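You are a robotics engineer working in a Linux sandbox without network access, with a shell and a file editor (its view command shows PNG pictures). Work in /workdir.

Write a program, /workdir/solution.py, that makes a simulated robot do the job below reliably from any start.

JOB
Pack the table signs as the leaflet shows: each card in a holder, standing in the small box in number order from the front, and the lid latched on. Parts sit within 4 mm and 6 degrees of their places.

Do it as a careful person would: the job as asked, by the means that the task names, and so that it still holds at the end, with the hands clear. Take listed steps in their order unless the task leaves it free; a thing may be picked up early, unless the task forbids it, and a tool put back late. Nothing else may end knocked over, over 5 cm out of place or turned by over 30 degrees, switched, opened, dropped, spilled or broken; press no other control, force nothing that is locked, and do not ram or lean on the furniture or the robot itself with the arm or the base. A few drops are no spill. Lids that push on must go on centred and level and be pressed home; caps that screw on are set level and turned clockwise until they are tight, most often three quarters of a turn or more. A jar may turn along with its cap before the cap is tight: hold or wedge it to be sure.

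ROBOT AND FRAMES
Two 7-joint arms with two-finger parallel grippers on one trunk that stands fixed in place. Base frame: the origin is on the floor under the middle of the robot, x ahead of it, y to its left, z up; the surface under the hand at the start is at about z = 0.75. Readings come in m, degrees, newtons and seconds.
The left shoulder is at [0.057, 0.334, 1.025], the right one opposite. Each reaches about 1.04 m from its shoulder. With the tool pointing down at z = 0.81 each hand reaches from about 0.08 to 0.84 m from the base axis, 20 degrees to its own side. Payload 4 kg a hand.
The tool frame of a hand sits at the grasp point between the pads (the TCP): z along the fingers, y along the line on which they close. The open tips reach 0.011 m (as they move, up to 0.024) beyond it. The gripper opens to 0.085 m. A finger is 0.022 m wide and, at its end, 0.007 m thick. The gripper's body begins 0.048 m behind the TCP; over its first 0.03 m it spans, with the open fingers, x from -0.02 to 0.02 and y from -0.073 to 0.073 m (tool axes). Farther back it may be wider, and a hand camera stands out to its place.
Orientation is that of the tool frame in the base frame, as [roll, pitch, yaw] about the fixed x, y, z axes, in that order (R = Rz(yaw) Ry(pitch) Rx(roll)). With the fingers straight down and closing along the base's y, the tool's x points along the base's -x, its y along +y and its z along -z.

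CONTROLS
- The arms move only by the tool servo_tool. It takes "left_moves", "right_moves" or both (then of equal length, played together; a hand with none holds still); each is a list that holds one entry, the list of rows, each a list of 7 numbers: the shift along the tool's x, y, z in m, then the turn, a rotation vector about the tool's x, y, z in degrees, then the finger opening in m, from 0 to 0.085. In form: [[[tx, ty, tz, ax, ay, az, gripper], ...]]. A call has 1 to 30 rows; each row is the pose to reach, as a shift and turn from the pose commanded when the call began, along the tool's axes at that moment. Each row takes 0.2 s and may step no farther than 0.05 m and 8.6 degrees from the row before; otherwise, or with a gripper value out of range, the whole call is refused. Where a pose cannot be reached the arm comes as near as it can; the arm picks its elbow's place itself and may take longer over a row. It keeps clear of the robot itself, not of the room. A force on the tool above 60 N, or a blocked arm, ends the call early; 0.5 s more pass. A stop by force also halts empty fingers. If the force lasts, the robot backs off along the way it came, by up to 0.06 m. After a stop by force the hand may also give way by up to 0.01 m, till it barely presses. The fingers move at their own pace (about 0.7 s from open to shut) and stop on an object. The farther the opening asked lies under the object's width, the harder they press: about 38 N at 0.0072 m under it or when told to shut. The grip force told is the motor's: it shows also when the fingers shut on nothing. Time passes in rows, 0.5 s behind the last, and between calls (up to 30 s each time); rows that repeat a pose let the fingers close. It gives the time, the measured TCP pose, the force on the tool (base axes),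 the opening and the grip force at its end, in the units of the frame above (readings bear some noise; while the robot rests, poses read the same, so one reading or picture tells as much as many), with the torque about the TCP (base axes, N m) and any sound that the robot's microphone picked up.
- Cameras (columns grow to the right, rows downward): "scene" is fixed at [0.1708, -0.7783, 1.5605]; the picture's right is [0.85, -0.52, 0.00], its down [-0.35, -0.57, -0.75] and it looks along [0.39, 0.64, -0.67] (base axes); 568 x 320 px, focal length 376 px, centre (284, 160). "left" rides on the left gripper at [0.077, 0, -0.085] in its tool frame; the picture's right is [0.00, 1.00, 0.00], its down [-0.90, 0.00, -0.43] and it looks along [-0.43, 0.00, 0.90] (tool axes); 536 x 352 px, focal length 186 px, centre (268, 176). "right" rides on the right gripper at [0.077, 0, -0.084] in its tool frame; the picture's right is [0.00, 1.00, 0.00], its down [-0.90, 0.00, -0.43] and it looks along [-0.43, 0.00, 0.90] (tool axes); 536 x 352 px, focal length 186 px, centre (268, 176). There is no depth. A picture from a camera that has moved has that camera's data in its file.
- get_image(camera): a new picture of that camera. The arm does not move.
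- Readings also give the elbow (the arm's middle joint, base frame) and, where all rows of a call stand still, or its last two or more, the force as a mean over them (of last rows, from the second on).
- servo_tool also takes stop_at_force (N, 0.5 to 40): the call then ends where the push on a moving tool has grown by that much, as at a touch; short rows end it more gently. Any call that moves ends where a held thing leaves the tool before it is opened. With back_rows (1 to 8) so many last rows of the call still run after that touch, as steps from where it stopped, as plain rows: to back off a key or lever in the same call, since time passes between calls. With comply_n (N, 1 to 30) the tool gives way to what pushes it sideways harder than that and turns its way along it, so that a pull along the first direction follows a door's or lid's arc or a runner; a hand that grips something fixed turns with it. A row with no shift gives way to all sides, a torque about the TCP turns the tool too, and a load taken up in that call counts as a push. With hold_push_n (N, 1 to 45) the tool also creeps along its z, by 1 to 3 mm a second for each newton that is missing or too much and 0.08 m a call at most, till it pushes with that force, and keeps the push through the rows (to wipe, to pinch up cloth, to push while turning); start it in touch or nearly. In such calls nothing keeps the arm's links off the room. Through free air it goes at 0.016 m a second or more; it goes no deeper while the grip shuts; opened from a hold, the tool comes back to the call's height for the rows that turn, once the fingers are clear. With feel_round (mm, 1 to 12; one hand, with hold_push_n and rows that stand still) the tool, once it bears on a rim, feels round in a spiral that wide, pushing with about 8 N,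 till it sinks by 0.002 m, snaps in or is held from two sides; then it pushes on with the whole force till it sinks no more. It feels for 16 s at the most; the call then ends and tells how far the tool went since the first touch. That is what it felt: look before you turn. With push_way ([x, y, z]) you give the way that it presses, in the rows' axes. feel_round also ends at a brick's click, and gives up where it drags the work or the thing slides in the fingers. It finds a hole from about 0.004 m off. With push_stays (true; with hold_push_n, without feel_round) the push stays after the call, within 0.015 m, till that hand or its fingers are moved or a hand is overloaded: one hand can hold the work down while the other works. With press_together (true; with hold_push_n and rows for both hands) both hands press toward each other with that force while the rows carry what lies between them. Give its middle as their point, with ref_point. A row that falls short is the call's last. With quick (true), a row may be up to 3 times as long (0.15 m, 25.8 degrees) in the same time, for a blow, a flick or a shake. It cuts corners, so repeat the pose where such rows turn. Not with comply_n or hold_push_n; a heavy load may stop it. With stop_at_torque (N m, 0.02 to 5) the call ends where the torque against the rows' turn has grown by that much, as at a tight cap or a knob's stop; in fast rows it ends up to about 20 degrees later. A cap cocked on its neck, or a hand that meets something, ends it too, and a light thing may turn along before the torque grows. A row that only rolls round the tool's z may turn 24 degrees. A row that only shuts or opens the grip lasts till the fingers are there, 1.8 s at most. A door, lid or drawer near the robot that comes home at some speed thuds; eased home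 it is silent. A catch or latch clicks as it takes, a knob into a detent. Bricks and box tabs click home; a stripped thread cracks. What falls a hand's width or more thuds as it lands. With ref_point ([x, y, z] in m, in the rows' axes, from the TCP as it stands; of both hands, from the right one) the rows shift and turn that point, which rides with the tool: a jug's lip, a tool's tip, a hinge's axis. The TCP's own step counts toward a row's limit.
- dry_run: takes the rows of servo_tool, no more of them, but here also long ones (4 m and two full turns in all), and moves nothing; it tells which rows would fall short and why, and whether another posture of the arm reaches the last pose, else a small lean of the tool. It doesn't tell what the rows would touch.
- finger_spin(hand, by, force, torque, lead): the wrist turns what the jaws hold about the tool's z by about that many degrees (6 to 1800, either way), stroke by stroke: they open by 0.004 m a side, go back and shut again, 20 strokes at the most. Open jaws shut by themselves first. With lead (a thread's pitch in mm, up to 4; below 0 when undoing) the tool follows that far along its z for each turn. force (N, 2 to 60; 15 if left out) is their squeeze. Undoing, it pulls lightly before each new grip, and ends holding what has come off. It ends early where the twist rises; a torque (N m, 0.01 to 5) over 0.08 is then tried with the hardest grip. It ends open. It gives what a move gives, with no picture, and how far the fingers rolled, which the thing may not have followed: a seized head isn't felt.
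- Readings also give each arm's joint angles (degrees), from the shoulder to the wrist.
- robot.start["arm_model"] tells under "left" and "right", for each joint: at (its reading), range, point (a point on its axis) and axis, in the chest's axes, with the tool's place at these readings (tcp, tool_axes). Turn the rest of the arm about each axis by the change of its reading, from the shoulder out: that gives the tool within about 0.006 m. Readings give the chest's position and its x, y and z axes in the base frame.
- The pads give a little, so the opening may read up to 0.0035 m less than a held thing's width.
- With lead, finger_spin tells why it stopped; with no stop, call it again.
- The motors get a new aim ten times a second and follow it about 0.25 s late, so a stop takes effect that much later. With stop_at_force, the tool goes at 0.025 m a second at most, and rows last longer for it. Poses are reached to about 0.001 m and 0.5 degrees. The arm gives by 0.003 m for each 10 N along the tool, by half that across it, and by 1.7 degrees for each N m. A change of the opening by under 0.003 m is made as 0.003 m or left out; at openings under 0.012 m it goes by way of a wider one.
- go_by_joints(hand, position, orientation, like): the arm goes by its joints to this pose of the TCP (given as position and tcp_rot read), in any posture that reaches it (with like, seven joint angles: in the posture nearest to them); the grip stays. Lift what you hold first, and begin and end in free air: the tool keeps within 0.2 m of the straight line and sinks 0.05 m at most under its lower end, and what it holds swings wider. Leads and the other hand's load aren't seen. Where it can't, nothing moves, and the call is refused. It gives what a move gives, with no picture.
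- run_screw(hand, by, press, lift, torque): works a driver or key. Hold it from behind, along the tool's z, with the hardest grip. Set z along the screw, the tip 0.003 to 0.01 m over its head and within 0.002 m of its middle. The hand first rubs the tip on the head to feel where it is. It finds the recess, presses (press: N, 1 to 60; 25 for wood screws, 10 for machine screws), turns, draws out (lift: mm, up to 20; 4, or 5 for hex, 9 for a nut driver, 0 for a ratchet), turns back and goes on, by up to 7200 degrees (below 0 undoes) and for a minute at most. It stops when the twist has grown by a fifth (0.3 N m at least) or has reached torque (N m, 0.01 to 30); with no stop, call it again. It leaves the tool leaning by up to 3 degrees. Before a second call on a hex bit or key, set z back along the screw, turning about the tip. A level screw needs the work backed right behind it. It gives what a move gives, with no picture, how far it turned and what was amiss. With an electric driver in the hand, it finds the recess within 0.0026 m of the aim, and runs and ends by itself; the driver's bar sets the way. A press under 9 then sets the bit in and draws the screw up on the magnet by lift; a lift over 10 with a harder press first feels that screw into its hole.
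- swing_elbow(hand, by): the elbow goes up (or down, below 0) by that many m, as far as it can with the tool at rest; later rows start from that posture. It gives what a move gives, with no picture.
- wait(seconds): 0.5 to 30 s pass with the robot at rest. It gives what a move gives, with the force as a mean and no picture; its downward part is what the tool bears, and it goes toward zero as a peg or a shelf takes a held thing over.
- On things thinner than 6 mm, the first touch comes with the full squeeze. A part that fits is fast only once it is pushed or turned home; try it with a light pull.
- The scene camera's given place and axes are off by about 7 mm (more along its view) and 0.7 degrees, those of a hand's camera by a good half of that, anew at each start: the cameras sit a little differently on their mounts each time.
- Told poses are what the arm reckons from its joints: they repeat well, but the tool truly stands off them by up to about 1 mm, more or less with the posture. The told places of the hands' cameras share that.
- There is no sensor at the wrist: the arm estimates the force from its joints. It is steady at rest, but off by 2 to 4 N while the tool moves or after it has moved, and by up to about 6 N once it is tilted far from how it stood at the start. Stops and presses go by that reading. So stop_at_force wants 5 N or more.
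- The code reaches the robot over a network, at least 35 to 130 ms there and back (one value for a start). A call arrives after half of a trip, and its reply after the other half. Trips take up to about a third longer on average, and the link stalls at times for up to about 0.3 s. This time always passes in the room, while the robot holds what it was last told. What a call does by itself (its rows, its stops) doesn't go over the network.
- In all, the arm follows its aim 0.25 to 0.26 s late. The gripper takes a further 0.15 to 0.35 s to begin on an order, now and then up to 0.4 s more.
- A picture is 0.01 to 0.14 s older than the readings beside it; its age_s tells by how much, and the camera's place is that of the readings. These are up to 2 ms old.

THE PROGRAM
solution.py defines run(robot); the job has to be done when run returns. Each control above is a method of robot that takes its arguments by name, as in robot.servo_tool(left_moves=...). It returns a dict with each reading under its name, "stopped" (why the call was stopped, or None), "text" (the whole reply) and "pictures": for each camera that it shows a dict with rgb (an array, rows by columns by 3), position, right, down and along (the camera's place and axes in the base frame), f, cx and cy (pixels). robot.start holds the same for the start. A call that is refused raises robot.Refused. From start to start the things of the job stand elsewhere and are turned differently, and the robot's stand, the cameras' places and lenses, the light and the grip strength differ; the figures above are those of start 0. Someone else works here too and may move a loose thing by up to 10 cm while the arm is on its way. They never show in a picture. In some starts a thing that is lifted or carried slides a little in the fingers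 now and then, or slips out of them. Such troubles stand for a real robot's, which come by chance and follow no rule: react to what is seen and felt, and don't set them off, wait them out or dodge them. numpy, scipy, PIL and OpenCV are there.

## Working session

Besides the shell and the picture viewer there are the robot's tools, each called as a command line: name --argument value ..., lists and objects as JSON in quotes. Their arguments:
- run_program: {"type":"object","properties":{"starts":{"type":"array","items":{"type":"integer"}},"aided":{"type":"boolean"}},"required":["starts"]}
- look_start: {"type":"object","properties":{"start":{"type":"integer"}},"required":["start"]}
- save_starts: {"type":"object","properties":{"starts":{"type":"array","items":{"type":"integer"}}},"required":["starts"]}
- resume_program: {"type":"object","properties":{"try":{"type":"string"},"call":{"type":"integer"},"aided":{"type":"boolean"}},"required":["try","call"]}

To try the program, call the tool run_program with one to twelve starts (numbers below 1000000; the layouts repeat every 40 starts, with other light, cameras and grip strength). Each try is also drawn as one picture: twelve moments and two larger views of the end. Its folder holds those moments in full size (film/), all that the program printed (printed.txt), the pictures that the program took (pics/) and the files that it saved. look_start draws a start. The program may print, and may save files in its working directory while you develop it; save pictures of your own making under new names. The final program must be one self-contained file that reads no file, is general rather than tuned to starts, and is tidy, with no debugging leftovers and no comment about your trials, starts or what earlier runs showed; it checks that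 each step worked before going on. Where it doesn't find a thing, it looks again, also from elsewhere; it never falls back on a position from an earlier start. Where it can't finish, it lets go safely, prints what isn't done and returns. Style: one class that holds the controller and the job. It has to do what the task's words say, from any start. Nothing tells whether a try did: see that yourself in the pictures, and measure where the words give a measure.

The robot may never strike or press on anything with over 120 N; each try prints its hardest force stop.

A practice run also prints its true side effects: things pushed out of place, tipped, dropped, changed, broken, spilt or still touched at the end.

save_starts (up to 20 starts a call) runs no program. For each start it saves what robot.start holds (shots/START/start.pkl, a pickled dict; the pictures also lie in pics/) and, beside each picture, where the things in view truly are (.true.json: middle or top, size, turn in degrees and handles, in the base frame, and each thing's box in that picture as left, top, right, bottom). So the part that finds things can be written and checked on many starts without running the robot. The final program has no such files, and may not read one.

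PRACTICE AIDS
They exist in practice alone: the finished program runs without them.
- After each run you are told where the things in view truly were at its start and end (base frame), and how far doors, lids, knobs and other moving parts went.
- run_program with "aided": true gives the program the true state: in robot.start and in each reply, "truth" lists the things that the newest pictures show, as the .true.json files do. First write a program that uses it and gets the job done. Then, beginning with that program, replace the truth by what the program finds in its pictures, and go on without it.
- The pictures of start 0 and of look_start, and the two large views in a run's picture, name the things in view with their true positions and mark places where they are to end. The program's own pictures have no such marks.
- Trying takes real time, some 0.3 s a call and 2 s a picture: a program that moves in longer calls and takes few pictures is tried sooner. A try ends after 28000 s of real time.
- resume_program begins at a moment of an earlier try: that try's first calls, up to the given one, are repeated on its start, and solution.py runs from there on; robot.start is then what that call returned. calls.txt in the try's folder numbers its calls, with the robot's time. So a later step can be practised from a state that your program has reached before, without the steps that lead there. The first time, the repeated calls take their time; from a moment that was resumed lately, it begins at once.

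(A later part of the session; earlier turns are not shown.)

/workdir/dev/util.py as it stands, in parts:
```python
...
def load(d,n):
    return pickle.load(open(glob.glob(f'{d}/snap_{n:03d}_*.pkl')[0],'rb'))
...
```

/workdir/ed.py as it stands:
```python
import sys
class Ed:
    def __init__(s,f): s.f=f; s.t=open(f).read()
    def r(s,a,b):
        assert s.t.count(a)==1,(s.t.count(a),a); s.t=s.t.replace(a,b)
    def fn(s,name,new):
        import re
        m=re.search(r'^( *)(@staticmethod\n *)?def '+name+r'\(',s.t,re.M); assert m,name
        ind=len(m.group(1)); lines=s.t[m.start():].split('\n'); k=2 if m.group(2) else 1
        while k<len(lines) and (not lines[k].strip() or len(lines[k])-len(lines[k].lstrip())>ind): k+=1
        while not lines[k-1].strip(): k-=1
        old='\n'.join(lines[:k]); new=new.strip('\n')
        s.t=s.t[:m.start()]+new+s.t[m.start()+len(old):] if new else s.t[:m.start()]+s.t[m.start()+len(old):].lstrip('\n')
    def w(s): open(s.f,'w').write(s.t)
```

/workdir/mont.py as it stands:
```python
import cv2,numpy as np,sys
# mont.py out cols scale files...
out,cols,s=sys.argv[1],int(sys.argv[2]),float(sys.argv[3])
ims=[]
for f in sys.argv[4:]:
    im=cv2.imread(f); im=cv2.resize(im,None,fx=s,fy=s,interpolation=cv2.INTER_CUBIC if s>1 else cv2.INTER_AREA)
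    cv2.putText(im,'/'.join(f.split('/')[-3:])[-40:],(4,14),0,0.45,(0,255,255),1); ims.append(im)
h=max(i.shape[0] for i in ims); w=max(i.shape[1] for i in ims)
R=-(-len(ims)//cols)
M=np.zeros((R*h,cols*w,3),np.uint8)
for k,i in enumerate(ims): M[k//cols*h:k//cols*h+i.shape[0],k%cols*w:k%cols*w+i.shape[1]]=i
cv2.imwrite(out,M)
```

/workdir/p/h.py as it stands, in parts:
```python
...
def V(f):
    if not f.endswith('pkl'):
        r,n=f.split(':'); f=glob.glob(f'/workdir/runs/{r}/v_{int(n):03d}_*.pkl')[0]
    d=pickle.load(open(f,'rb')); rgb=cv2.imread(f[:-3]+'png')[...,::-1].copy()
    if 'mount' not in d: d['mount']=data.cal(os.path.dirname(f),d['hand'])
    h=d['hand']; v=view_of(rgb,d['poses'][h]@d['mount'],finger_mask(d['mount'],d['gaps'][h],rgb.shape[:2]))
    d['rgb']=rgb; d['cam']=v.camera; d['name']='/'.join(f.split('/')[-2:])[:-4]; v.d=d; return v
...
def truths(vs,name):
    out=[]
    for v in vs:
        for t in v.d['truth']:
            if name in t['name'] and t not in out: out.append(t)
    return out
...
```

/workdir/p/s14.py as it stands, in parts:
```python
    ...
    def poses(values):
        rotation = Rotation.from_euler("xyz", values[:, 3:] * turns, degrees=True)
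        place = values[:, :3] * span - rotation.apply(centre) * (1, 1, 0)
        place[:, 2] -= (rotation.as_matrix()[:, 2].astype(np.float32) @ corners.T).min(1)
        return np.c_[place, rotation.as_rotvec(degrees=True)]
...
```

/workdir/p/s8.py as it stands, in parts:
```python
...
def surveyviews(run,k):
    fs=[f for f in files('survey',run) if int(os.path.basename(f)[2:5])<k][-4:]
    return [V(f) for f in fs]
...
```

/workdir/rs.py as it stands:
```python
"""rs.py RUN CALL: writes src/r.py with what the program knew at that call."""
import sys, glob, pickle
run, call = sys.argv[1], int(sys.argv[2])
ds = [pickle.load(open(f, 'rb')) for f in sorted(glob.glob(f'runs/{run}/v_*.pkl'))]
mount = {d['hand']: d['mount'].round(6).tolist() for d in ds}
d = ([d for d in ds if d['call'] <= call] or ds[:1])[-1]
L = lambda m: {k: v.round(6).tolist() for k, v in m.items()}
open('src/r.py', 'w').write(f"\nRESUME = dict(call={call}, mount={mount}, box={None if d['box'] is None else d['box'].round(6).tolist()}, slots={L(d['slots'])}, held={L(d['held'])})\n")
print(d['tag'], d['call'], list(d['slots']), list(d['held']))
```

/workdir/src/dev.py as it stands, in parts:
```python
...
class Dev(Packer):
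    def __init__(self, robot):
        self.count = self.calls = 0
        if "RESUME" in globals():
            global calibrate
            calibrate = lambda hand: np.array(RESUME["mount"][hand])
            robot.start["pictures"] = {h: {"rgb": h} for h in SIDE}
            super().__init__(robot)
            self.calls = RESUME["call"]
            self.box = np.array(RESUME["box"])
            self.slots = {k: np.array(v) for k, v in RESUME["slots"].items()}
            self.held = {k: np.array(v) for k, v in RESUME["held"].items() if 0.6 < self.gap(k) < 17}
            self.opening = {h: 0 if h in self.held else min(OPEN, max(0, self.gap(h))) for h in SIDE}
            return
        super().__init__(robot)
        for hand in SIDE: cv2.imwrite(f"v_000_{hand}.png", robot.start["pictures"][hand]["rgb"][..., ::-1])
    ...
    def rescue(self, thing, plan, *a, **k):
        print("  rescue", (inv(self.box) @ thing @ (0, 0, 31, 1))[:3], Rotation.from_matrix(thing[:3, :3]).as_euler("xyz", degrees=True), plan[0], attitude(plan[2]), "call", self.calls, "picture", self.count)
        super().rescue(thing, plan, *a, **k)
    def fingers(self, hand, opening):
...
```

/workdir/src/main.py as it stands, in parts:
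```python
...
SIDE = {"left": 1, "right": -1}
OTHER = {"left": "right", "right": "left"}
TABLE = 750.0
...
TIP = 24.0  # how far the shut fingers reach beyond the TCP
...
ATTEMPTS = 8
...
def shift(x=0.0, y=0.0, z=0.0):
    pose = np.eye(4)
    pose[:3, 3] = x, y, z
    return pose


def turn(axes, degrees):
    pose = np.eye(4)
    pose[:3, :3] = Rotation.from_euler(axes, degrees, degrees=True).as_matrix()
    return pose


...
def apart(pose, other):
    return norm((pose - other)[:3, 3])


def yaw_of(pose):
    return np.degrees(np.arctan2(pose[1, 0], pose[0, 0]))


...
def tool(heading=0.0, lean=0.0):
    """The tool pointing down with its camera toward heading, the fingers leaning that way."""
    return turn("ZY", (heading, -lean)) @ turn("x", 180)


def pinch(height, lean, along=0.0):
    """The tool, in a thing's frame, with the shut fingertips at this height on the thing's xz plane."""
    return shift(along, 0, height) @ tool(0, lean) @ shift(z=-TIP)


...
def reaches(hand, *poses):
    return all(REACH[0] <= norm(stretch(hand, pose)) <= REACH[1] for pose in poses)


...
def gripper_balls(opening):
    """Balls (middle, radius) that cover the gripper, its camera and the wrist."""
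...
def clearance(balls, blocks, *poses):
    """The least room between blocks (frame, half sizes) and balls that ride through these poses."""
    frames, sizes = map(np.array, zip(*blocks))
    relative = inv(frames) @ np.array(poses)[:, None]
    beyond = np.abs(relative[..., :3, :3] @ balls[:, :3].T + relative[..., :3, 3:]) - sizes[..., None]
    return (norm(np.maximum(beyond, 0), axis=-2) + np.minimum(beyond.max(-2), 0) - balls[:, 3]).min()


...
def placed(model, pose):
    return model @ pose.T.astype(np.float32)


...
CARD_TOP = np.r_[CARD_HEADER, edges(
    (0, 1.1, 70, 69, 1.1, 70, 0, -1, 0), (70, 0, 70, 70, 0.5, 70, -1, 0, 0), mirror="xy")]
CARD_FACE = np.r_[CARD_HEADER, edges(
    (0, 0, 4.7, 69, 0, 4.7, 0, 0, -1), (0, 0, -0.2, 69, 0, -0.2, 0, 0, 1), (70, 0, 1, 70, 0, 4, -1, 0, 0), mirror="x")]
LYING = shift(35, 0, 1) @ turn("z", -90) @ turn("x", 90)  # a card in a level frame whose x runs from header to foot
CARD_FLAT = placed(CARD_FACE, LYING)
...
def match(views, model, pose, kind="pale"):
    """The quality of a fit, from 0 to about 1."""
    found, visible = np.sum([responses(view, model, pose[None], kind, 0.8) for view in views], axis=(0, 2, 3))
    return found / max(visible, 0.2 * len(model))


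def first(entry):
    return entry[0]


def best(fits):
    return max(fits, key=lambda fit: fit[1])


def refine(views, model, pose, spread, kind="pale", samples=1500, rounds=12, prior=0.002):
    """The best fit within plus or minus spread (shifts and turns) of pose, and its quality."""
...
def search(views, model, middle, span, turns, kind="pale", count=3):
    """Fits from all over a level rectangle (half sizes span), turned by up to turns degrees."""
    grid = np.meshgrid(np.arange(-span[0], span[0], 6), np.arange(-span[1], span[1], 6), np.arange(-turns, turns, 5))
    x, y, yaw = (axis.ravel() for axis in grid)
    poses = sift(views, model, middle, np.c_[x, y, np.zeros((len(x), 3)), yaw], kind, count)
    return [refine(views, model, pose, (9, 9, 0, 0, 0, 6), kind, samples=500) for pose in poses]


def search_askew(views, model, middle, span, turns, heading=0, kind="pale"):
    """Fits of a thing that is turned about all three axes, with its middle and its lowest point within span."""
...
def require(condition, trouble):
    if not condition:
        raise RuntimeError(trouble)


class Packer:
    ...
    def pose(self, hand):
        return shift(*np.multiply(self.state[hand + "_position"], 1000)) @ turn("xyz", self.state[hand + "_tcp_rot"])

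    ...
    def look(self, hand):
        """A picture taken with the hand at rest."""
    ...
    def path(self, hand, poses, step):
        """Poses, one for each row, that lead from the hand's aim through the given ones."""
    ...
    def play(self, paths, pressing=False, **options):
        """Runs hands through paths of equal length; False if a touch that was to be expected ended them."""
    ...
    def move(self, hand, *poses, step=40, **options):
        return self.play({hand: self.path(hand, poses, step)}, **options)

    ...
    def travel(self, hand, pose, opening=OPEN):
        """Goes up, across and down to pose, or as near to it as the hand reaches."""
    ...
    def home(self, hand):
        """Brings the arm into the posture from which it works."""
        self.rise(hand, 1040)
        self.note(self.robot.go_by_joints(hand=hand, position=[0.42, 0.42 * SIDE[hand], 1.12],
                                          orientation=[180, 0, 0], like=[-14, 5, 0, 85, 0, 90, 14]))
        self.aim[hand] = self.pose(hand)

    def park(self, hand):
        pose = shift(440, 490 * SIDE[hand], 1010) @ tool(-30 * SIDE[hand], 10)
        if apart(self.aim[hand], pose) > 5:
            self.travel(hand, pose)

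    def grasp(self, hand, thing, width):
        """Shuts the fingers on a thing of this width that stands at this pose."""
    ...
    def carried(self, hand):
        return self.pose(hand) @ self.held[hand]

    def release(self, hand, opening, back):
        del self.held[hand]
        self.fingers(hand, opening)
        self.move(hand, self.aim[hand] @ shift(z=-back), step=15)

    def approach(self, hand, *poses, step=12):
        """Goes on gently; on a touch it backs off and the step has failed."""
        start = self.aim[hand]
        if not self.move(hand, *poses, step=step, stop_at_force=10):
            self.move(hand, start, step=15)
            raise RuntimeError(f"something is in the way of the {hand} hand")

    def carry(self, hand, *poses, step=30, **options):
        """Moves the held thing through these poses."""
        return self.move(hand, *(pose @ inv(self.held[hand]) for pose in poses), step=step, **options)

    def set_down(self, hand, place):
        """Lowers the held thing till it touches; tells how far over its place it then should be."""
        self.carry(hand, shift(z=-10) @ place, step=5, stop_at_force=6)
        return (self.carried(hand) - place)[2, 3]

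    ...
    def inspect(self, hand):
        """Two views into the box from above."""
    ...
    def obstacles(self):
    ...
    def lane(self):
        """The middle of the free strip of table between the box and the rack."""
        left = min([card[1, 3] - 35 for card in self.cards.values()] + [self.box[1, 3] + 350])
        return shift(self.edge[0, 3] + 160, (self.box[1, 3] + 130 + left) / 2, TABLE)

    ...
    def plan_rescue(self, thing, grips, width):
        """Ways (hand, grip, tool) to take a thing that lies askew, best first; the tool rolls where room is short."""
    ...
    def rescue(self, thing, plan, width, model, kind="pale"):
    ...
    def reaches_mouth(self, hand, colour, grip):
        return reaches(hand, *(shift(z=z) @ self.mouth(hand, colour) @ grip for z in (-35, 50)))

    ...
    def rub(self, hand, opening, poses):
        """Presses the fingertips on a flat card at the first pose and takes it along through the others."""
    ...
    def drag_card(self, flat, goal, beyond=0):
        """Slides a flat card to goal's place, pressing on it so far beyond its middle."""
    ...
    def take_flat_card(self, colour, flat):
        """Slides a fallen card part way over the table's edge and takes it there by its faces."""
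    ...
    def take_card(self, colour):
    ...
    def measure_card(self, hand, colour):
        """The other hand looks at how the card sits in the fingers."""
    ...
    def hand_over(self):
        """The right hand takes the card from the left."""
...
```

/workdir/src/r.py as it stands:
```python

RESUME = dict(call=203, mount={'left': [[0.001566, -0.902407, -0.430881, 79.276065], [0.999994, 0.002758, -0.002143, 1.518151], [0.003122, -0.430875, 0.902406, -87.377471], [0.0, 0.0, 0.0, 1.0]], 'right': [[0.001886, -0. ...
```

View /workdir/v/a.png

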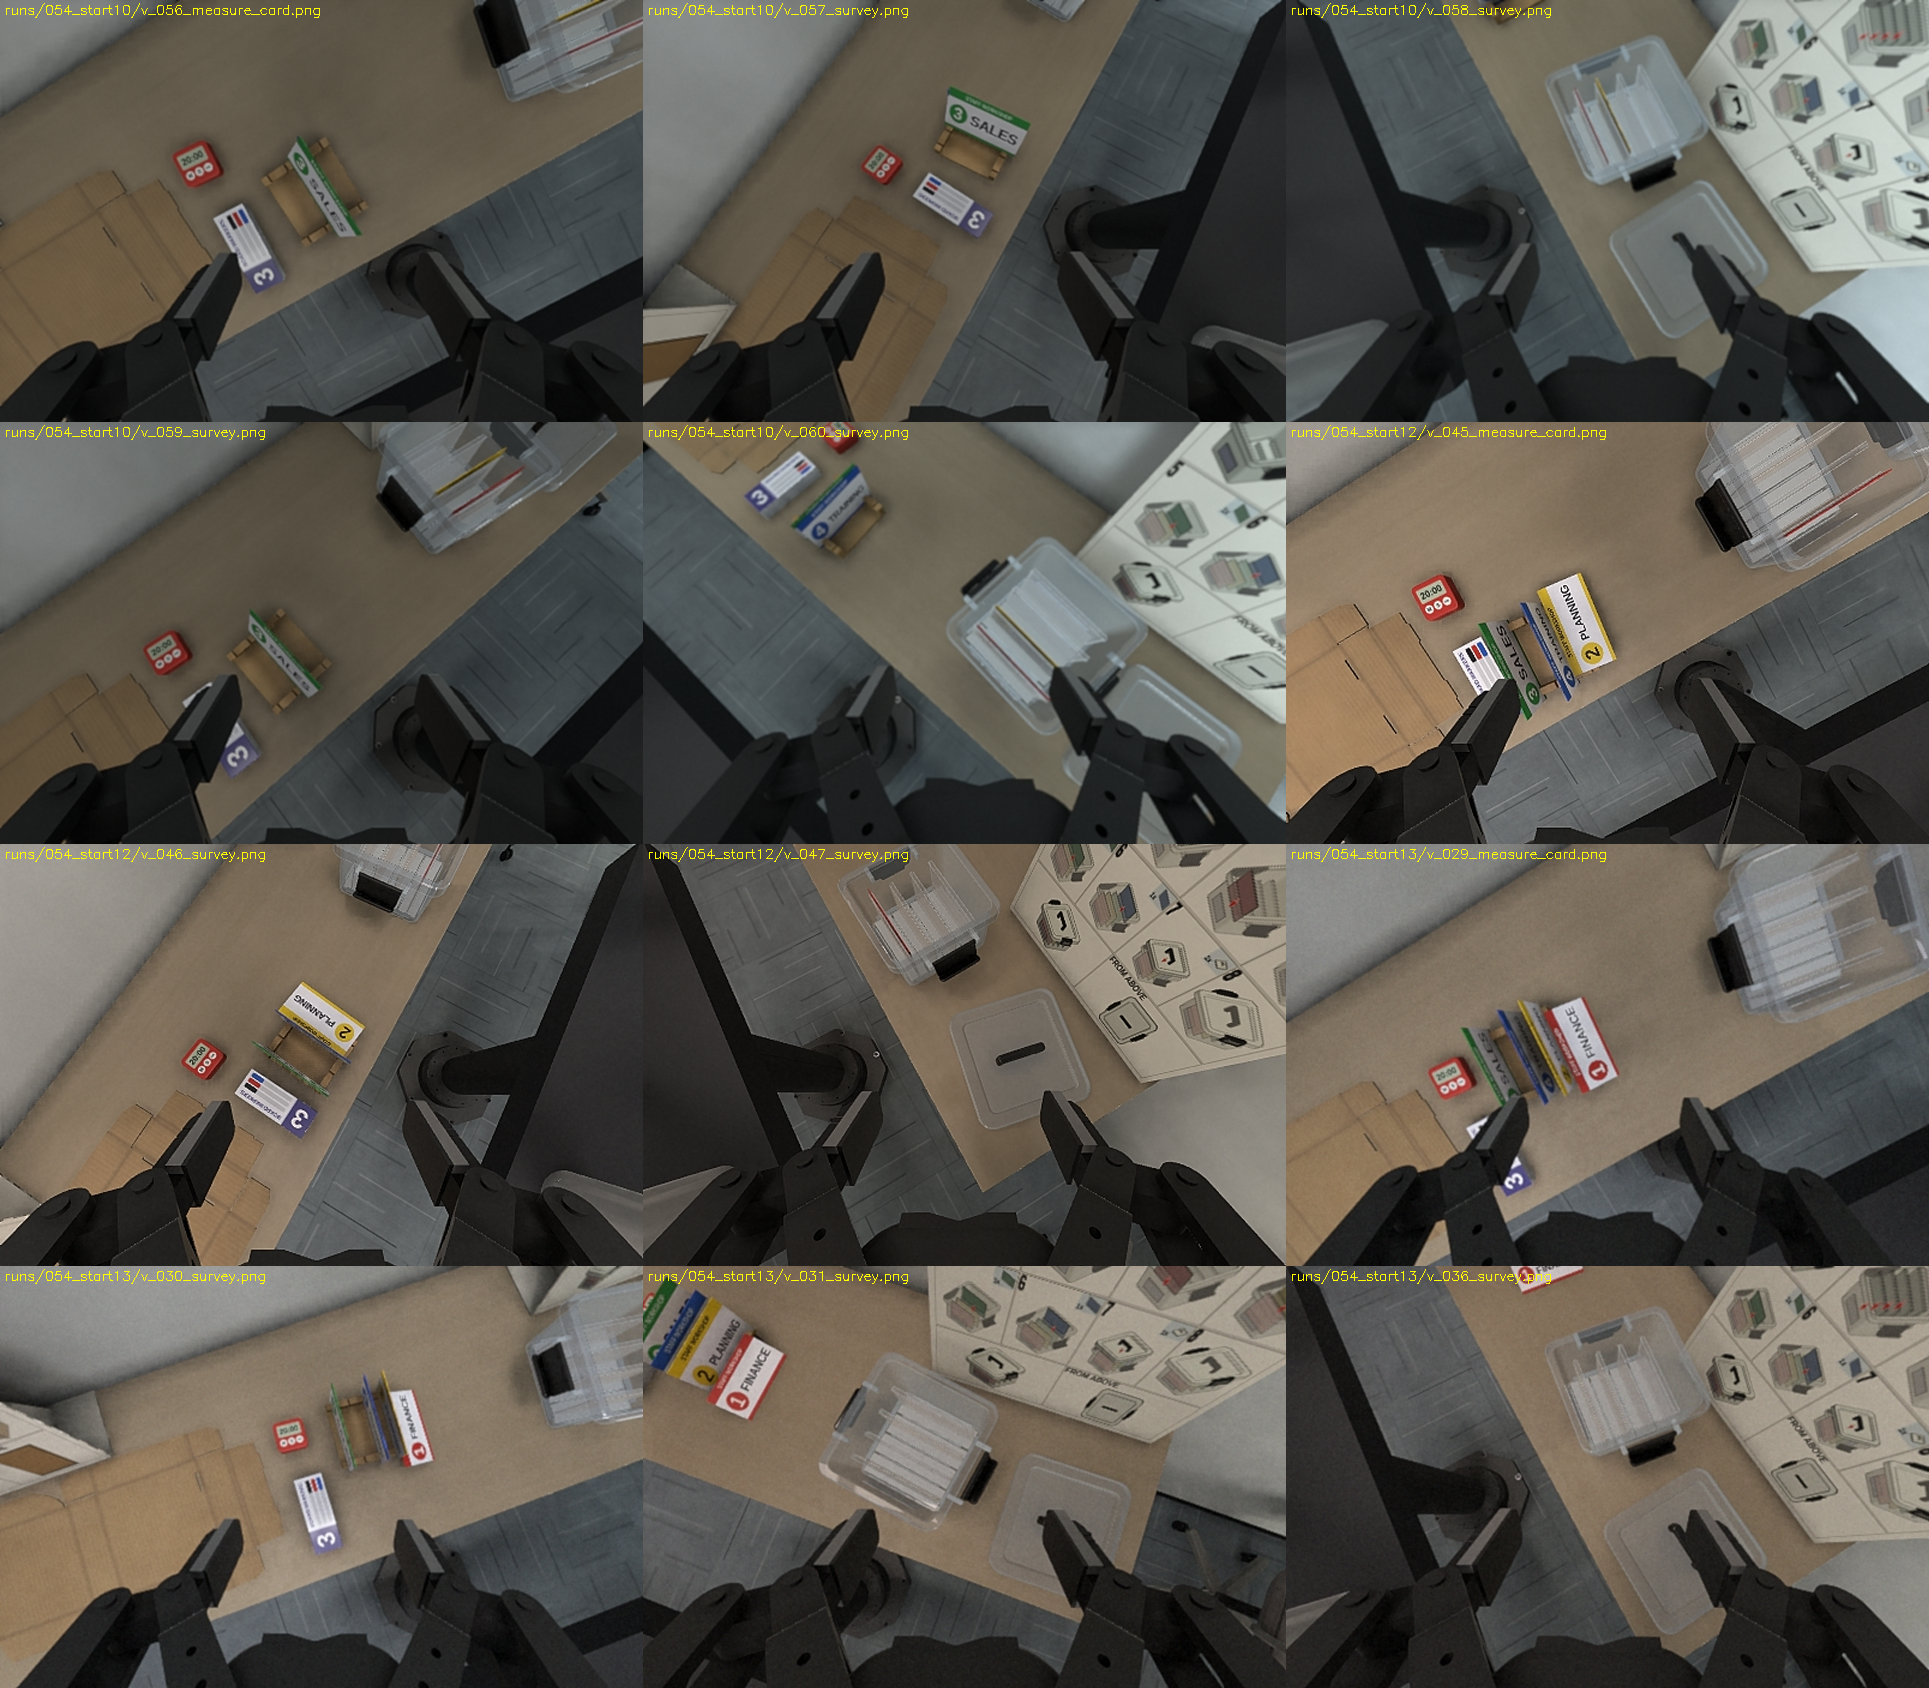

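```bash
cd /workdir; python - <<'E'
import glob,re,collections
c=collections.Counter()
for f in glob.glob('runs/04[4-6]*/joints.txt')+glob.glob('runs/05[0-3]*/joints.txt'):
    for l in open(f):
        m=re.findall(r'\[([^\]]*)\]',l)
        for h,a in zip('LR',m):
            j=list(map(int,a.split()))
            if j[5]<5: c[(l.split()[1],h)]+=1
print(c)
E
grep -n "measure_card" runs/054_start8/log.txt | tail -8; grep -n -A3 -B3 "call 180" runs/054_start10/log.txt | cut -c1-200; sed -n 174,182p runs/054_start10/joints.txt; python mont.py v/a.png 3 1.2 runs/054_start8/v_066*.png runs/054_start8/v_071*.png runs/054_start8/v_076*.png
```

```text
Counter({('take_card', 'L'): 30, ('approach', 'L'): 14, ('grasp', 'L'): 14, ('measure_card', 'R'): 12, ('measure_card', 'L'): 8, ('park', 'L'): 4, ('take_flat_card', 'R'): 3, ('put_aside', 'L'): 3, ('pick_up', 'L'): 3, ('put_aside', 'R'): 3, ('release', 'R'): 2, ('approach', 'R'): 1, ('grasp', 'R'): 1, ('set_down', 'L'): 1, ('survey', 'L'): 1, ('set_down', 'R'): 1, ('bay_filled', 'R'): 1})
63: 29 measure_card  CARD_FACE red    q 0.94 step [-1.2 -0.7 -1.4  0.  -0.1  0. ] err [-1.1  0.2 -1.5] yaw 0.2 tilt 0
80: 45 measure_card  CARD_FACE yellow q 0.93 step [-2.6 -0.8 -0.8  0.  -0.1 -0. ] err [-1.3 -0.  -1.4] yaw 0.2 tilt 0
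90: 52 measure_card  CARD_FACE green  q 0.93 step [-4.2 -0.1 -4.5  0.   2.2  0. ] err [-0.7  1.3 -1.4] yaw -0.1 tilt 2
102: 66 measure_card  CARD_FACE green  q 0.95 step [-3.6 -0.  -3.   0.  -0.6  0. ] err [-1.2  1.5 -1.7] yaw 0.0 tilt 1
106: 71 measure_card  CARD_FACE green  q 0.20 step [-12.5  -0.7 -16.   -0.   12.    0. ] err [ 2.   0.2 -4.6] yaw -0.0 tilt 18
109: 76 measure_card  CARD_FACE green  q 0.21 step [-12.5  -0.9 -16.   -0.   12.    0. ] err [ 1.8  0.2 -4.3] yaw 0.1 tilt 18
113: 81 measure_card  CARD_FACE green  q 0.13 step [-0.9  3.7 15.7 -0.  -1.7  0. ] err [ 8.5  4.7 31.2] yaw -0.0 tilt 22
116: 86 measure_card  CARD_FACE green  q 0.12 step [-1.8  4.  13.7  0.   1.  -0. ] err [ 7.2  4.9 28.9] yaw -0.0 tilt 22
174 hand_over [26 36 -9 76  7 68 54] [-69  20 -53  98  10  63  44]
175 hand_over [26 36 -9 76  7 69 54] [-29  46 -67  93   9  48  63]
176 approach [26 36 -9 76  7 69 54] [-22  49 -62  95  11  40  60]
177 grasp [26 36 -9 76  7 69 54] [-22  49 -62  95  11  40  60]
178 release [26 36 -9 76  7 69 54] [-22  49 -62  95  11  40  60]
179 release [27 37 -8 72  8 75 53] [-24  49 -64  95  10  40  61]
180 release [27 37 -8 72  8 75 53] [-24  49 -64  95  10  40  61]
181 park [-20  12  12 100 -13  63  67] [-22  49 -62  95  11  40  60]
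182 measure_card [-20  12  12 100 -13  63  67] [ 60  31  30 106  -3  11 -22]
```

View /workdir/v/a.png

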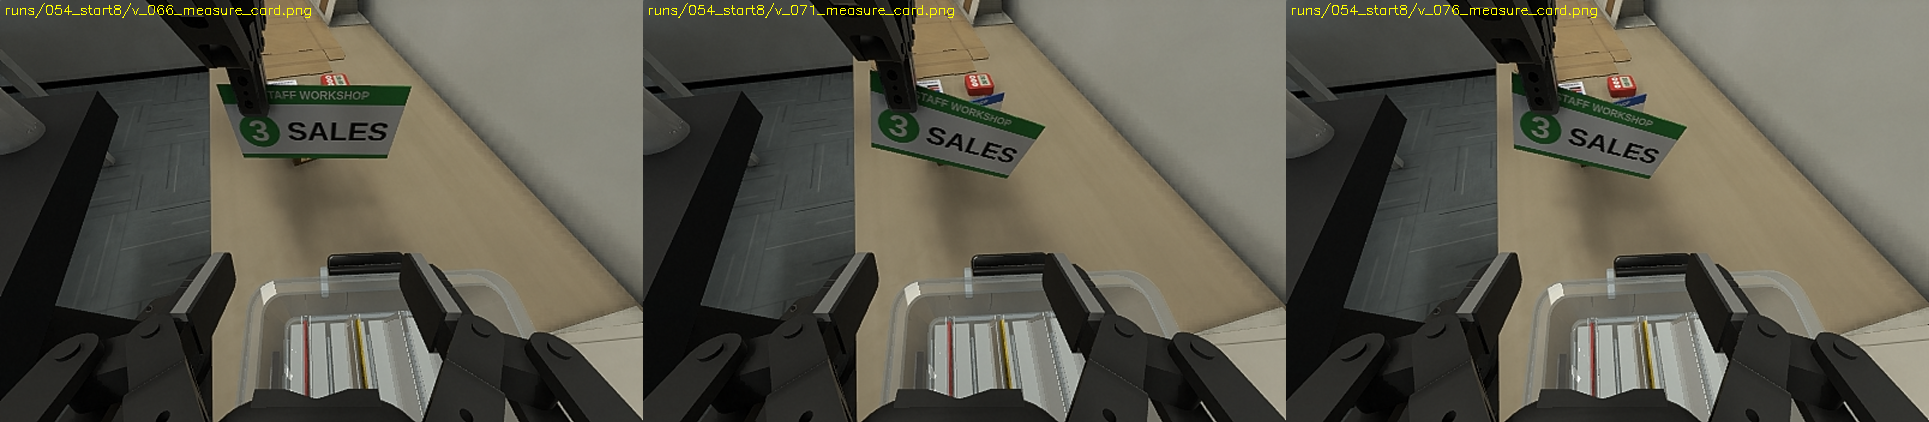

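```bash
cd /workdir; python - <<'E'
import glob,re,collections
for f in sorted(glob.glob('runs/04[4-6]*/joints.txt')+glob.glob('runs/05[0-3]*/joints.txt')):
    out=[]
    for l in open(f):
        m=re.findall(r'\[([^\]]*)\]',l)
        for h,a in zip('LR',m):
            j=list(map(int,a.split()))
            if j[5]<0 or abs(j[6])>160: out.append((l.split()[0],l.split()[1],h,j))
    if out: print(f, len(out), min(out,key=lambda o:o[3][5]), out[-1])
E
python - <<'E'
import pickle
d=pickle.load(open('/workdir/shots/0/start.pkl','rb'))
print([ (j['range']) for j in d['arm_model']['left']['joints']] if 'joints' in d['arm_model']['left'] else d['arm_model']['left'])
E
cat p/s11.py p/s8.py | head -60
```

```text
runs/046_start100/joints.txt 10 ('149', 'approach', 'L', [0, 44, -7, 105, -10, -9, 16]) ('174', 'grasp', 'L', [15, 44, 5, 106, 0, -9, -4])
runs/046_start101/joints.txt 11 ('247', 'take_flat_card', 'R', [-29, 93, -76, 127, -30, -34, 32]) ('272', 'grasp', 'L', [-13, 48, -25, 103, -28, -6, 53])
runs/046_start102/joints.txt 15 ('146', 'approach', 'L', [8, 44, -12, 108, -17, -12, 25]) ('207', 'grasp', 'L', [8, 43, -6, 108, 11, -11, -2])
runs/046_start104/joints.txt 5 ('186', 'approach', 'L', [8, 40, -5, 119, -7, -18, 9]) ('187', 'grasp', 'L', [8, 39, -5, 119, -7, -18, 9])
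runs/046_start108/joints.txt 6 ('199', 'approach', 'L', [-14, 41, -26, 124, -21, -24, 36]) ('201', 'take_card', 'L', [-7, 23, -15, 119, -28, -1, 36])
runs/046_start109/joints.txt 2 ('158', 'measure_card', 'R', [-30, 61, -67, 118, -10, -1, 81]) ('206', 'measure_card', 'R', [-30, 61, -67, 118, -12, -1, 82])
runs/046_start110/joints.txt 2 ('150', 'approach', 'L', [31, 35, 17, 118, 3, -1, -22]) ('151', 'grasp', 'L', [31, 35, 17, 118, 2, -1, -22])
runs/050_start3/joints.txt 12 ('151', 'bay_filled', 'R', [91, 43, 26, 110, -104, -42, -52]) ('151', 'bay_filled', 'R', [91, 43, 26, 110, -104, -42, -52])
runs/051_start4/joints.txt 5 ('170', 'set_down', 'L', [38, 67, -42, 133, -58, -106, -84]) ('171', 'survey', 'L', [36, 50, -46, 132, -68, -95, -71])
{'at': [-40.31, 32.88, -76.16, 76.32, 31.98, 94.08, 149.15], 'range': [[-175.0, 175.0], [-126.0, 126.0], [-175.0, 175.0], [2.0, 145.0], [-175.0, 175.0], [-117.0, 117.0], [-175.0, 175.0]], 'point': [[0.06, 0.33, -0.1284], [0.0565, 0.3341, 0.0], [0.1395, 0.4128, 0.1767], [0.2236, 0.4822, 0.3567], [0.3993, 0.3714, 0.3752], [0.49, 0.3172, 0.3829], [0.4902, 0.3171, 0.2154]], 'axis': [[0.0, 0.0, -1.0], [-0.647, 0.7625, 0.0], [0.4139, 0.3512, 0.8398], [0.467, 0.71, -0.5271], [0.8571, -0.5101, 0.0724], [0.5113, 0.8594, 0.0013], [0.0017, 0.0005, -1.0]], 'slides': [False, False, False, False, False, False, False], 'tcp': [0.4904, 0.3172, 0.0734], 'tool_axes': [[-1.0, -0.0016, -0.0017], [-0.0016, 1.0, 0.0005], [0.0017, 0.0005, -1.0]]}
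from s8 import *
import sys
class P(Packer):
    def __init__(s, run, k):
        s.vs=[V(f'{run}:{k}'),V(f'{run}:{k+1}')]
        s.overview=surveyviews(run,k); s.box=locate(s.vs,BOX,level(s.vs[1].d['box'],TABLE),0.2,'box')
        s.edge,_=refine(s.overview, EDGE, shift(450, 0, TABLE), (170, 0, 0, 0, 0, 3), "bright", samples=4000)
        s.headroom=0; s.aim={"left":shift(440,490,1010)@tool(-30,10),"right":shift(550,-200,950)@tool(90,22)}; s.cards={}; s.held={}; s.slots=dict(s.vs[0].d['slots']); s.holders=[]
        for colour in BAYS:
            card, quality = best(search(s.overview, CARD_TOP, shift(620, 260, TABLE + 6), (270, 220), 50, colour))
            if quality > 0.27: s.cards[colour] = card
    def inspect(s,hand): return s.vs
for c in sys.argv[1:]:
    run,k=c.split(':'); p=P(run,int(k))
    tr={tuple((inv(p.box)@np.r_[np.multiply(t['centre'],1000),1])[:3].round().astype(int).tolist()):t['tilt'] for t in truths(p.overview+p.vs,'holder')}
    print(c,list(p.slots),tr, 'lane',(inv(p.box)@p.lane())[:2,3]); t=time.time()
    p.find_holders()
    print('   ->',[att(h,p.box) for h in p.holders],list(p.slots),'missing',p.missing(),round(time.time()-t))
    p.lift_holder=lambda *plan: print('   lift',plan[0],att(plan[1],p.box),plan[3])
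    p.rescue=lambda h,plan,*a: print('   rescue',att(h,p.box),plan[0],attitude(inv(p.box)@plan[2]),'grip',attitude(plan[1]),'spot',attitude(p.free_spot(*plan[:2])@plan[1]))
    p.put_aside=lambda h: None
    t=time.time()
    try: p.take_holder('green')
    except RuntimeError as e: print('   ',e)
    print('   ',round(time.time()-t))
from h import *
import time
def att(pose,box):
    p=inv(box)@pose; c=(p@(0,0,31,1))[:3]
    return f"{c.round()} tilt {np.degrees(np.arccos(min(1,p[2,2]))):.0f}"
def surveyviews(run,k):
    fs=[f for f in files('survey',run) if int(os.path.basename(f)[2:5])<k][-4:]
    return [V(f) for f in fs]
def bay(box,c): return box@shift(BAYS[c],0,4)@turn('z',90)
def case(run,k):
    vs=[V(f'{run}:{k}'),V(f'{run}:{k+1}')]; box=locate(vs,BOX,level(vs[1].d['box'],TABLE),0.2,'box')
    sv=surveyviews(run,k)
    known=[bay(box,c) for c in vs[0].d['slots']]
    tr=[((inv(box)@np.r_[np.multiply(t['centre'],1000),1])[:3].round().astype(int).tolist(),t['tilt']) for t in truths(vs,'holder') if t['tilt']>3 and t['centre'][2]>.7]
    print(run,k,list(vs[0].d['slots']),tr)
    return [without(v,HOLDER,known) for v in sv+vs],box
if __name__=='__main__':
  sv=surveyviews('047_start3',14)
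  print([(round(float(q),2),p[:2,3].round().tolist(),round(yaw_of(p))) for p,q in sorted(search(sv,HOLDER_OUTLINE,shift(700,50,TABLE),(350,400),90,count=24),key=lambda f:-f[1]) if q>0.38])
  for run,k in [('047_start3',14),('047_start3',25),('047_start4',14),('047_start4',25),('045_start1',34)]:
    views,box=case(run,k)
    for rep in range(3):
      t=time.time()
      fits=search_askew(views,placed(HOLDER_SIDE,TOPPLED),box@shift(z=9),(70,60,6),(35,70,180))
      fits=sorted(fits,key=lambda f:-f[1])
      print('  ',round(time.time()-t,1),' | '.join(f'{q:.2f} '+att(p@TOPPLED,box) for p,q in fits[:3]))
```

```bash
cd /workdir/p; cat > c1.py <<'E'
from s8 import *
def desc(p,box):
    r=inv(box)@p; c=(r@(0,0,35,1))[:3]
    return f"{c.round()} tilt {np.degrees(np.arccos(np.clip(p[2,2],-1,1))):.0f} yaw {yaw_of(p):.0f}"
def tru(vs,colour,box):
    ts=truths(vs,colour+' table')
    return [((inv(box)@np.r_[np.multiply(t['centre'],1000),1])[:3].round().astype(int).tolist(),t['tilt'],round(t['yaw'])) for t in ts[-1:]]
if __name__=='__main__':
  for c in sys.argv[1:]:
    run,k,colour=c.split(':'); k=int(k)
    vs=surveyviews(run,k); box=V(f'{run}:{k}').d['box']
    print(c,tru(vs,colour,box))
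    st,q=best(search(vs, CARD_TOP, shift(620, 260, TABLE + 6), (270, 220), 50, colour)); print('  standing',round(q,2),desc(st,box),round(match(vs,CARD_FACE,st,colour),2))
    fl,q=best(search(vs, CARD_FLAT, shift(620, 100, TABLE), (330, 400), 180, colour)); print('  flat',round(q,2),desc(fl@LYING,box))
    for rep in range(3):
        t=time.time()
        fits=sorted(search_askew(vs,CARD_FACE,shift(box[0,3]-20,box[1,3]+340,TABLE+11),(130,170,11),(180,15,45),0,colour),key=lambda f:-f[1])
        print('  ',round(time.time()-t,1),' | '.join(f'{q:.2f} '+desc(p,box) for p,q in fits[:3]))
E
python c1.py 054_start10:61:green 054_start10:67:green 054_start12:50:yellow 054_start12:56:yellow 054_start13:34:red 054_start13:40:red 054_start13:40:blue 054_start13:40:yellow 054_start13:40:green
```

```text
054_start10:61:green [([-94, 394, 52], 25, 3)]
  standing 0.17 [-91. 380.  41.] tilt 0 yaw 2 0.06
  flat 0.13 [-91. 352.   1.] tilt 90 yaw 1
   6.0 0.53 [-94. 395.  55.] tilt 29 yaw 3 | 0.53 [-94. 395.  55.] tilt 29 yaw 3 | 0.49 [-91. 395.  55.] tilt 28 yaw 2
   6.0 0.53 [-94. 395.  55.] tilt 29 yaw 3 | 0.53 [-94. 395.  55.] tilt 28 yaw 3 | 0.41 [-108.  393.   55.] tilt 28 yaw 3
   5.9 0.53 [-94. 395.  55.] tilt 28 yaw 2 | 0.43 [-100.  394.   55.] tilt 28 yaw 3 | 0.34 [-93. 390.  52.] tilt 18 yaw 3
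054_start10:67:green [([-93, 393, 52], 25, 3)]
  standing 0.21 [-92. 383.  41.] tilt 0 yaw 3 0.04
  flat 0.17 [-90. 369.   1.] tilt 90 yaw 2
   5.7 0.42 [-94. 395.  54.] tilt 28 yaw 3 | 0.42 [-94. 395.  54.] tilt 28 yaw 3 | 0.27 [-94. 395.  52.] tilt 152 yaw 3
   5.9 0.42 [-94. 395.  54.] tilt 28 yaw 3 | 0.33 [-102.  394.   54.] tilt 28 yaw 3 | 0.30 [-93. 384.  34.] tilt 100 yaw 3
   6.0 0.42 [-94. 395.  54.] tilt 28 yaw 3 | 0.42 [-94. 395.  54.] tilt 28 yaw 3 | 0.36 [-89. 396.  54.] tilt 28 yaw 2
054_start12:50:yellow [([-12, 352, 21], 90, -7)]
  standing 0.15 [-30. 394.  41.] tilt 0 yaw -6 0.11
  flat 0.22 [-10. 344.   1.] tilt 90 yaw 174
   6.2 0.68 [-12. 351.  21.] tilt 87 yaw -8 | 0.68 [-12. 351.  21.] tilt 87 yaw -8 | 0.48 [-19. 347.  20.] tilt 92 yaw -5
   6.1 0.68 [-12. 351.  21.] tilt 87 yaw -8 | 0.68 [-12. 351.  21.] tilt 87 yaw -8 | 0.54 [-14. 344.  21.] tilt 92 yaw -8
   6.3 0.68 [-12. 351.  21.] tilt 87 yaw -8 | 0.68 [-12. 351.  21.] tilt 87 yaw -8 | 0.68 [-12. 351.  21.] tilt 87 yaw -8
054_start12:56:yellow [([-11, 351, 21], 90, -7)]
  standing 0.19 [-13. 332.  41.] tilt 0 yaw -7 0.19
  flat 0.16 [ -7. 370.   1.] tilt 90 yaw 172
   6.2 0.71 [-13. 351.  21.] tilt 87 yaw -7 | 0.55 [  2. 348.  21.] tilt 87 yaw -7 | 0.54 [-15. 347.  19.] tilt 94 yaw -7
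   6.5 0.71 [-13. 351.  21.] tilt 87 yaw -7 | 0.71 [-13. 351.  20.] tilt 87 yaw -7 | 0.56 [ -1. 349.  21.] tilt 87 yaw -7
   6.3 0.71 [-13. 351.  21.] tilt 87 yaw -7 | 0.71 [-13. 351.  20.] tilt 87 yaw -7 | 0.54 [-15. 347.  19.] tilt 94 yaw -7
054_start13:34:red [([-32, 346, 12], 71, -5)]
  standing 0.09 [-23. 312.  41.] tilt 0 yaw -3 0.1
  flat 0.38 [-32. 347.   1.] tilt 90 yaw 175
   6.3 0.67 [-32. 345.  13.] tilt 71 yaw -5 | 0.67 [-33. 345.  13.] tilt 71 yaw -5 | 0.41 [-31. 338.   9.] tilt 109 yaw -5
   6.4 0.67 [-32. 345.  13.] tilt 71 yaw -5 | 0.67 [-32. 345.  13.] tilt 71 yaw -5 | 0.47 [-11. 347.  13.] tilt 71 yaw -5
   6.3 0.67 [-32. 345.  13.] tilt 71 yaw -5 | 0.63 [-29. 346.  13.] tilt 71 yaw -5 | 0.41 [-31. 338.   9.] tilt 109 yaw -5
054_start13:40:red [([-32, 346, 12], 71, -5)]
  standing 0.15 [-55. 324.  41.] tilt 0 yaw -5 0.04
  flat 0.22 [-29. 339.   1.] tilt 90 yaw -5
   6.4 0.46 [-31. 346.  14.] tilt 76 yaw -5 | 0.38 [-31. 338.   9.] tilt 107 yaw -5 | 0.38 [-31. 338.   9.] tilt 107 yaw -5
   6.3 0.58 [-31. 346.  12.] tilt 73 yaw -5 | 0.58 [-31. 346.  12.] tilt 73 yaw -5 | 0.47 [-21. 347.  12.] tilt 74 yaw -5
   6.3 0.58 [-31. 346.  12.] tilt 73 yaw -5 | 0.45 [-45. 345.  12.] tilt 73 yaw -5 | 0.38 [-31. 338.   9.] tilt 107 yaw -5
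054_start13:40:blue [([-17, 418, 41], 6, -5)]
  standing 0.53 [-19. 420.  41.] tilt 0 yaw -5 0.34
  flat 0.2 [-31. 354.   1.] tilt 90 yaw -5
   6.8 0.38 [-19. 450.  57.] tilt 118 yaw -4 | 0.37 [-18. 412.  42.] tilt 17 yaw -5 | 0.34 [-20. 435.  49.] tilt 31 yaw -4
   7.2 0.40 [-18. 416.  42.] tilt 9 yaw -5 | 0.33 [-17. 405.  46.] tilt 33 yaw -5 | 0.32 [-20. 433.  47.] tilt 24 yaw -4
   6.5 0.40 [-20. 450.  57.] tilt 117 yaw -5 | 0.40 [-18. 417.  42.] tilt 8 yaw -5 | 0.34 [-20. 435.  49.] tilt 30 yaw -4
054_start13:40:yellow [([-16, 387, 41], 6, -5)]
  standing 0.34 [-16. 393.  41.] tilt 0 yaw -6 0.27
  flat 0.16 [ -8. 434.   1.] tilt 90 yaw 175
   5.9 0.31 [-16. 416.  49.] tilt 136 yaw -6 | 0.30 [-15. 372.  50.] tilt 45 yaw -6 | 0.28 [-12. 409.  36.] tilt 105 yaw -5
   6.5 0.35 [-17. 385.  42.] tilt 14 yaw -5 | 0.28 [-14. 407.  41.] tilt 29 yaw -5 | 0.27 [-17. 395.  41.] tilt 9 yaw -4
   6.1 0.35 [-17. 386.  42.] tilt 13 yaw -5 | 0.34 [-17. 418.  50.] tilt 129 yaw -5 | 0.30 [-15. 370.  51.] tilt 48 yaw -6
054_start13:40:green [([-21, 475, 41], 0, -5)]
  standing 0.53 [-20. 475.  41.] tilt 0 yaw -4 0.34
  flat 0.15 [ -9. 532.   1.] tilt 90 yaw 176
   6.2 0.35 [-20. 475.  42.] tilt 0 yaw -4 | 0.33 [-20. 472.  42.] tilt 6 yaw -4 | 0.31 [-18. 449.  53.] tilt 127 yaw -5
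   6.7 0.35 [-20. 475.  42.] tilt 0 yaw -4 | 0.35 [-20. 475.  42.] tilt 0 yaw -4 | 0.33 [-20. 472.  42.] tilt 6 yaw -4
   6.2 0.35 [-20. 475.  42.] tilt 0 yaw -4 | 0.35 [-20. 475.  42.] tilt 0 yaw -4 | 0.32 [-19. 471.  42.] tilt 7 yaw -4
```

```bash
cd /workdir; cp src/main.py src/main_v3a.py; cat > /tmp/e1.py <<'E'
import sys; sys.path.insert(0,'/workdir')
from ed import Ed
e=Ed('/workdir/src/main.py')
e.r('''        swing, lift = self.state[hand + "_joint angles"][:2]
        if abs(swing) > 110 or lift < -3:
''','''        swing, lift, *_, wrist, _ = self.state[hand + "_joint angles"]
        if abs(swing) > 110 or lift < -3 or wrist < -45:
''')
e.r('''        self.clicks = 0
        self.headroom''','''        self.clicks = 0
        self.attempt = 0  # at the present step
        self.headroom''')
e.r("        for _ in range(ATTEMPTS):\n","        for self.attempt in range(ATTEMPTS):\n")
e.r('''        blocks = [(card, (72, 18, 70)) for card in self.cards.values()]
''','''        blocks = list(product(self.cards.values(), ((71, 3, 70), (72, 18, 16))))
''')
e.r('''        self.grasp(hand, around @ inv(grip), width)
        aside = np.clip((self.lane() - thing)[1, 3], -35, 35) * (apart(thing, self.box) > 140)
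        self.move(hand, *(shift(0, aside, z) @ self.aim[hand] for z in (20, 110)), step=15)
''','''        self.grasp(hand, around @ inv(grip), width)
        self.move(hand, *(shift(0, aside, z) @ self.aim[hand] for z in (20, 110)), step=15)
''')
e.r('''    def rescue(self, thing, plan, width, model, kind="pale"):''','''    def rescue(self, thing, plan, width, model, kind="pale", aside=0):''')
e.r('''                    self.rescue(holder, plan, width, model)
''','''                    aside = np.clip((self.lane() - holder)[1, 3], -35, 35) * (apart(holder, self.box) > 140)
                    self.rescue(holder, plan, width, model, aside=aside)
''')
e.fn('rub','''    def rub(self, hand, opening, poses, height=0):
        """Presses the fingertips on a card that lies up to height over the first pose and takes it along."""
        self.park(OTHER[hand])
        self.travel(hand, shift(z=35 + height) @ poses[0], opening)
        self.move(hand, shift(z=-10) @ poses[0], step=5, stop_at_force=6)
        require(self.aim[hand][2, 3] - poses[0][2, 3] < 8 + height, f"something is in the way of the {hand} hand")
        press = {"pressing": True, "hold_push_n": 5 if height else 10, "push_way": (-self.aim[hand][2, :3]).tolist()}
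        self.play({hand: [self.aim[hand]] * 3}, **press)
        self.aim[hand] = self.pose(hand)
        rise = self.aim[hand][2, 3] - poses[0][2, 3]
        self.move(hand, *(shift(z=rise) @ pose for pose in poses[1:]), step=4 if height else 15, **press)
        self.aim[hand] = self.pose(hand)
        self.move(hand, shift(z=25) @ self.aim[hand], step=15)
''')
e.fn('drag_card','''    def drag_card(self, start, end, height=0):
        """Slides a card by pressing on it at start, where it lies at this height."""
        blocks, plans = self.obstacles(), []
        for hand, heading, lean in product(SIDE, (-90, -45, 0), (0, 20, 35)):
            press = tool(heading * SIDE[hand], lean) @ shift(z=-TIP)
            ends = [shift(*place[:2, 3], TABLE + 2 + lean / 6) @ press for place in (start, end)]
            if reaches(hand, *ends):
                room = clearance(gripper_balls(0), blocks, *(shift(z=height) @ pose for pose in ends))
                plans.append((max(0, 15 - room) + 0.1 * lean, hand, ends))
        require(plans, "no hand can get at the flat card")
        _, hand, ends = min(plans, key=first)
        self.rub(hand, 0, ends, height)
        return hand
''')
e.r("hand, flat = self.drag_card(flat, goal, 35), goal","hand, flat = self.drag_card(shift(35) @ flat, shift(35) @ goal), goal")
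e.r('''        self.grasp(taker, self.pose(taker) @ inv(pinch(48, 0, -48)), 1.6)
''','''        self.grasp(taker, self.pose(taker) @ inv(pinch(48, 0, -48)), 1.6)
        self.home(taker)

    def find_card(self, colour):
        """The best fit of a card that has fallen on or against something, at the rack or at the box."""
        views, fits = self.overview + self.inspect("right"), []
        for middle, span, turns in ((self.lane() @ shift(0, 90, 11), (140, 210, 11), (180, 15, 45)),
                                    (self.box @ shift(z=50), (90, 110, 46), (180, 15, 90))):
            fits += search_askew(views, CARD_FACE, middle, span, turns, kind=colour)
        return best(fits)

    def take_askew_card(self, colour, card):
        """Pinches a steep card by its upper edge; one that lies flatter is slid down onto the table first."""
        upright = card if card[2, 2] > 0 else card @ shift(z=70) @ turn("x", 180)
        grips = [(height + abs(lean - 20) / 3 + abs(along + 35) / 5, turn("z", end) @ pinch(height, lean, along))
                 for end, height, lean, along in product((0, 180), (48, 56, 63), (0, 20, 35), (-55, -35, -15))]
        plans = upright[2, 2] > 0.6 and self.plan_rescue(upright, grips, 1.6)
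        if not plans:
            rim = [card @ shift(x, 0, z) for x in (-45, 0, 45) for z in (13, 57)]
            start = min(rim, key=lambda point: point[1, 3] * np.sign((card - self.lane())[1, 3]) + point[2, 3])
            self.drag_card(start, self.lane(), start[2, 3] - TABLE + 6)
            return self.take_flat_card(colour, self.lane())
        hand, grip, _ = plans[0]
        self.rescue(upright, plans[0], 1.6, placed(CARD_FACE, inv(upright) @ card), colour)
        self.held[hand] = self.held[hand] @ turn("z", 180 * (grip[0, 0] < 0))
        if upright is not card:
            place = self.lane() @ turn("z", -90 * SIDE[hand]) @ turn("x", 20)
            self.travel(hand, shift(z=30) @ place @ inv(self.held[hand]))
            self.set_down(hand, place)
            self.release(hand, 14, 40)
            self.take_flat_card(colour, self.lane())
''')
e.r('''        require(colour in self.cards, f"the {colour} card is not to be seen")
        guess = self.cards[colour]
''','''        guess = self.cards.get(colour)
        if guess is None or self.attempt:
            card, quality = self.find_card(colour)
            if quality > 0.36 and (guess is None or quality > match(self.overview, CARD_FACE, guess, colour) + 0.2):
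                self.cards.pop(colour, None)
                return self.take_askew_card(colour, card)
        require(guess is not None, f"the {colour} card is not to be seen")
        self.park("right")
''')
e.r('''        view = self.look(OTHER[hand])
        guess = self.carried(hand)
        seen, quality = refine([view], CARD_FACE, guess, (14, 4, 16, 0, 12, 0), colour, samples=4000)
''','''        views, guess, pads = [self.look(OTHER[hand])], self.carried(hand), self.pose(hand) @ shift(z=14)
        slid, _ = refine(views, placed(CARD_FACE, inv(pads) @ guess), pads, (18, 0, 18, 0, 45, 0), colour, 15000)
        seen, quality = refine(views, CARD_FACE, slid @ inv(pads) @ guess, (4, 4, 4, 0, 3, 0), colour)
''')
e.fn('hand_over','''    def hand_over(self, giver):
        taker = OTHER[giver]
        self.park(taker)
        card = shift(np.clip(self.box[0, 3] - 50, 520, 600), self.box[1, 3] + 215, 865) @ turn("z", -90 * SIDE[giver])
        self.carry(giver, card)
        grip = card @ turn("z", 180) @ pinch(50, 38, -30)
        self.travel(taker, grip @ shift(z=-60), opening=20)
        self.approach(taker, grip)
        self.grasp(taker, self.carried(giver) @ turn("z", 180), 1.6)
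        self.origin[taker] = self.origin[giver]
        self.release(giver, 20, 32)
        self.park(giver)
''')
e.r('''        if not self.held:
            self.park("right")
            self.take_card(colour)
        hand = next(iter(self.held))
        self.measure_card(hand, colour)
        if hand == "left" and not self.reaches_mouth(hand, colour, inv(self.held[hand])):
            self.hand_over()
            hand = "right"
            self.measure_card(hand, colour)
        self.park(OTHER[hand])
''','''        if not self.held:
            self.take_card(colour)
        for _ in range(3):
            hand = next(iter(self.held))
            self.measure_card(hand, colour)
            if self.reaches_mouth(hand, colour, inv(self.held[hand])):
                break
            self.hand_over(hand)
        else:
            raise RuntimeError(f"no hand reaches the holder for the {colour} card")
        self.park(OTHER[hand])
''')
e.w()
E
python /tmp/e1.py; awk 'length>120' src/main.py; cat > src/x10.py <<'E'
class X(Dev):
    def steps(self): return [s for s in super().steps() if s[1] == self.card_seated and s[3] in ONLY]
E
cat src/x3.py; sed -i 's/        super().rescue(thing, plan, \*a, \*\*k)/        super().rescue(thing, plan, *a, **k)\n    def find_card(self, colour):\n        card, q = super().find_card(colour)\n        rel = lambda p: (inv(self.box) @ p)[:3].round().astype(int).tolist()\n        ts = [t for v in self.overview + self.inspect("right") for t in v.truth or [] if colour + " table" in t["name"]]\n        print(f"  askew {q:.2f}", rel(card @ (0, 0, 35, 1)), round(np.degrees(np.arccos(card[2, 2]))), "true", [(rel(np.r_[np.multiply(t["centre"], 1000), 1]), t["tilt"]) for t in ts[-1:]], "call", self.calls, "picture", self.count)\n        return card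, q/' src/dev.py; sed -i 's/self.slots = {k: np.array(v) for k, v in RESUME\["slots"\].items()}/self.slots = {k: np.array(v) for k, v in RESUME["slots"].items()}; self.origin = {h: shift(560, 60, TABLE) for h in SIDE}/' src/dev.py; python rs.py 054_start10 235; echo 'ONLY=("green",)' >> src/r.py; sh mk.sh src/r.py src/x10.py
```

```text
class X(Dev):
    def steps(self):
        return [s for s in super().steps() if "card is not in its holder" in s[0] and s[-1] in ONLY]
measure_card 235 ['blue', 'red', 'yellow', 'green'] []
built
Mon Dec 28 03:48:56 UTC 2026
```

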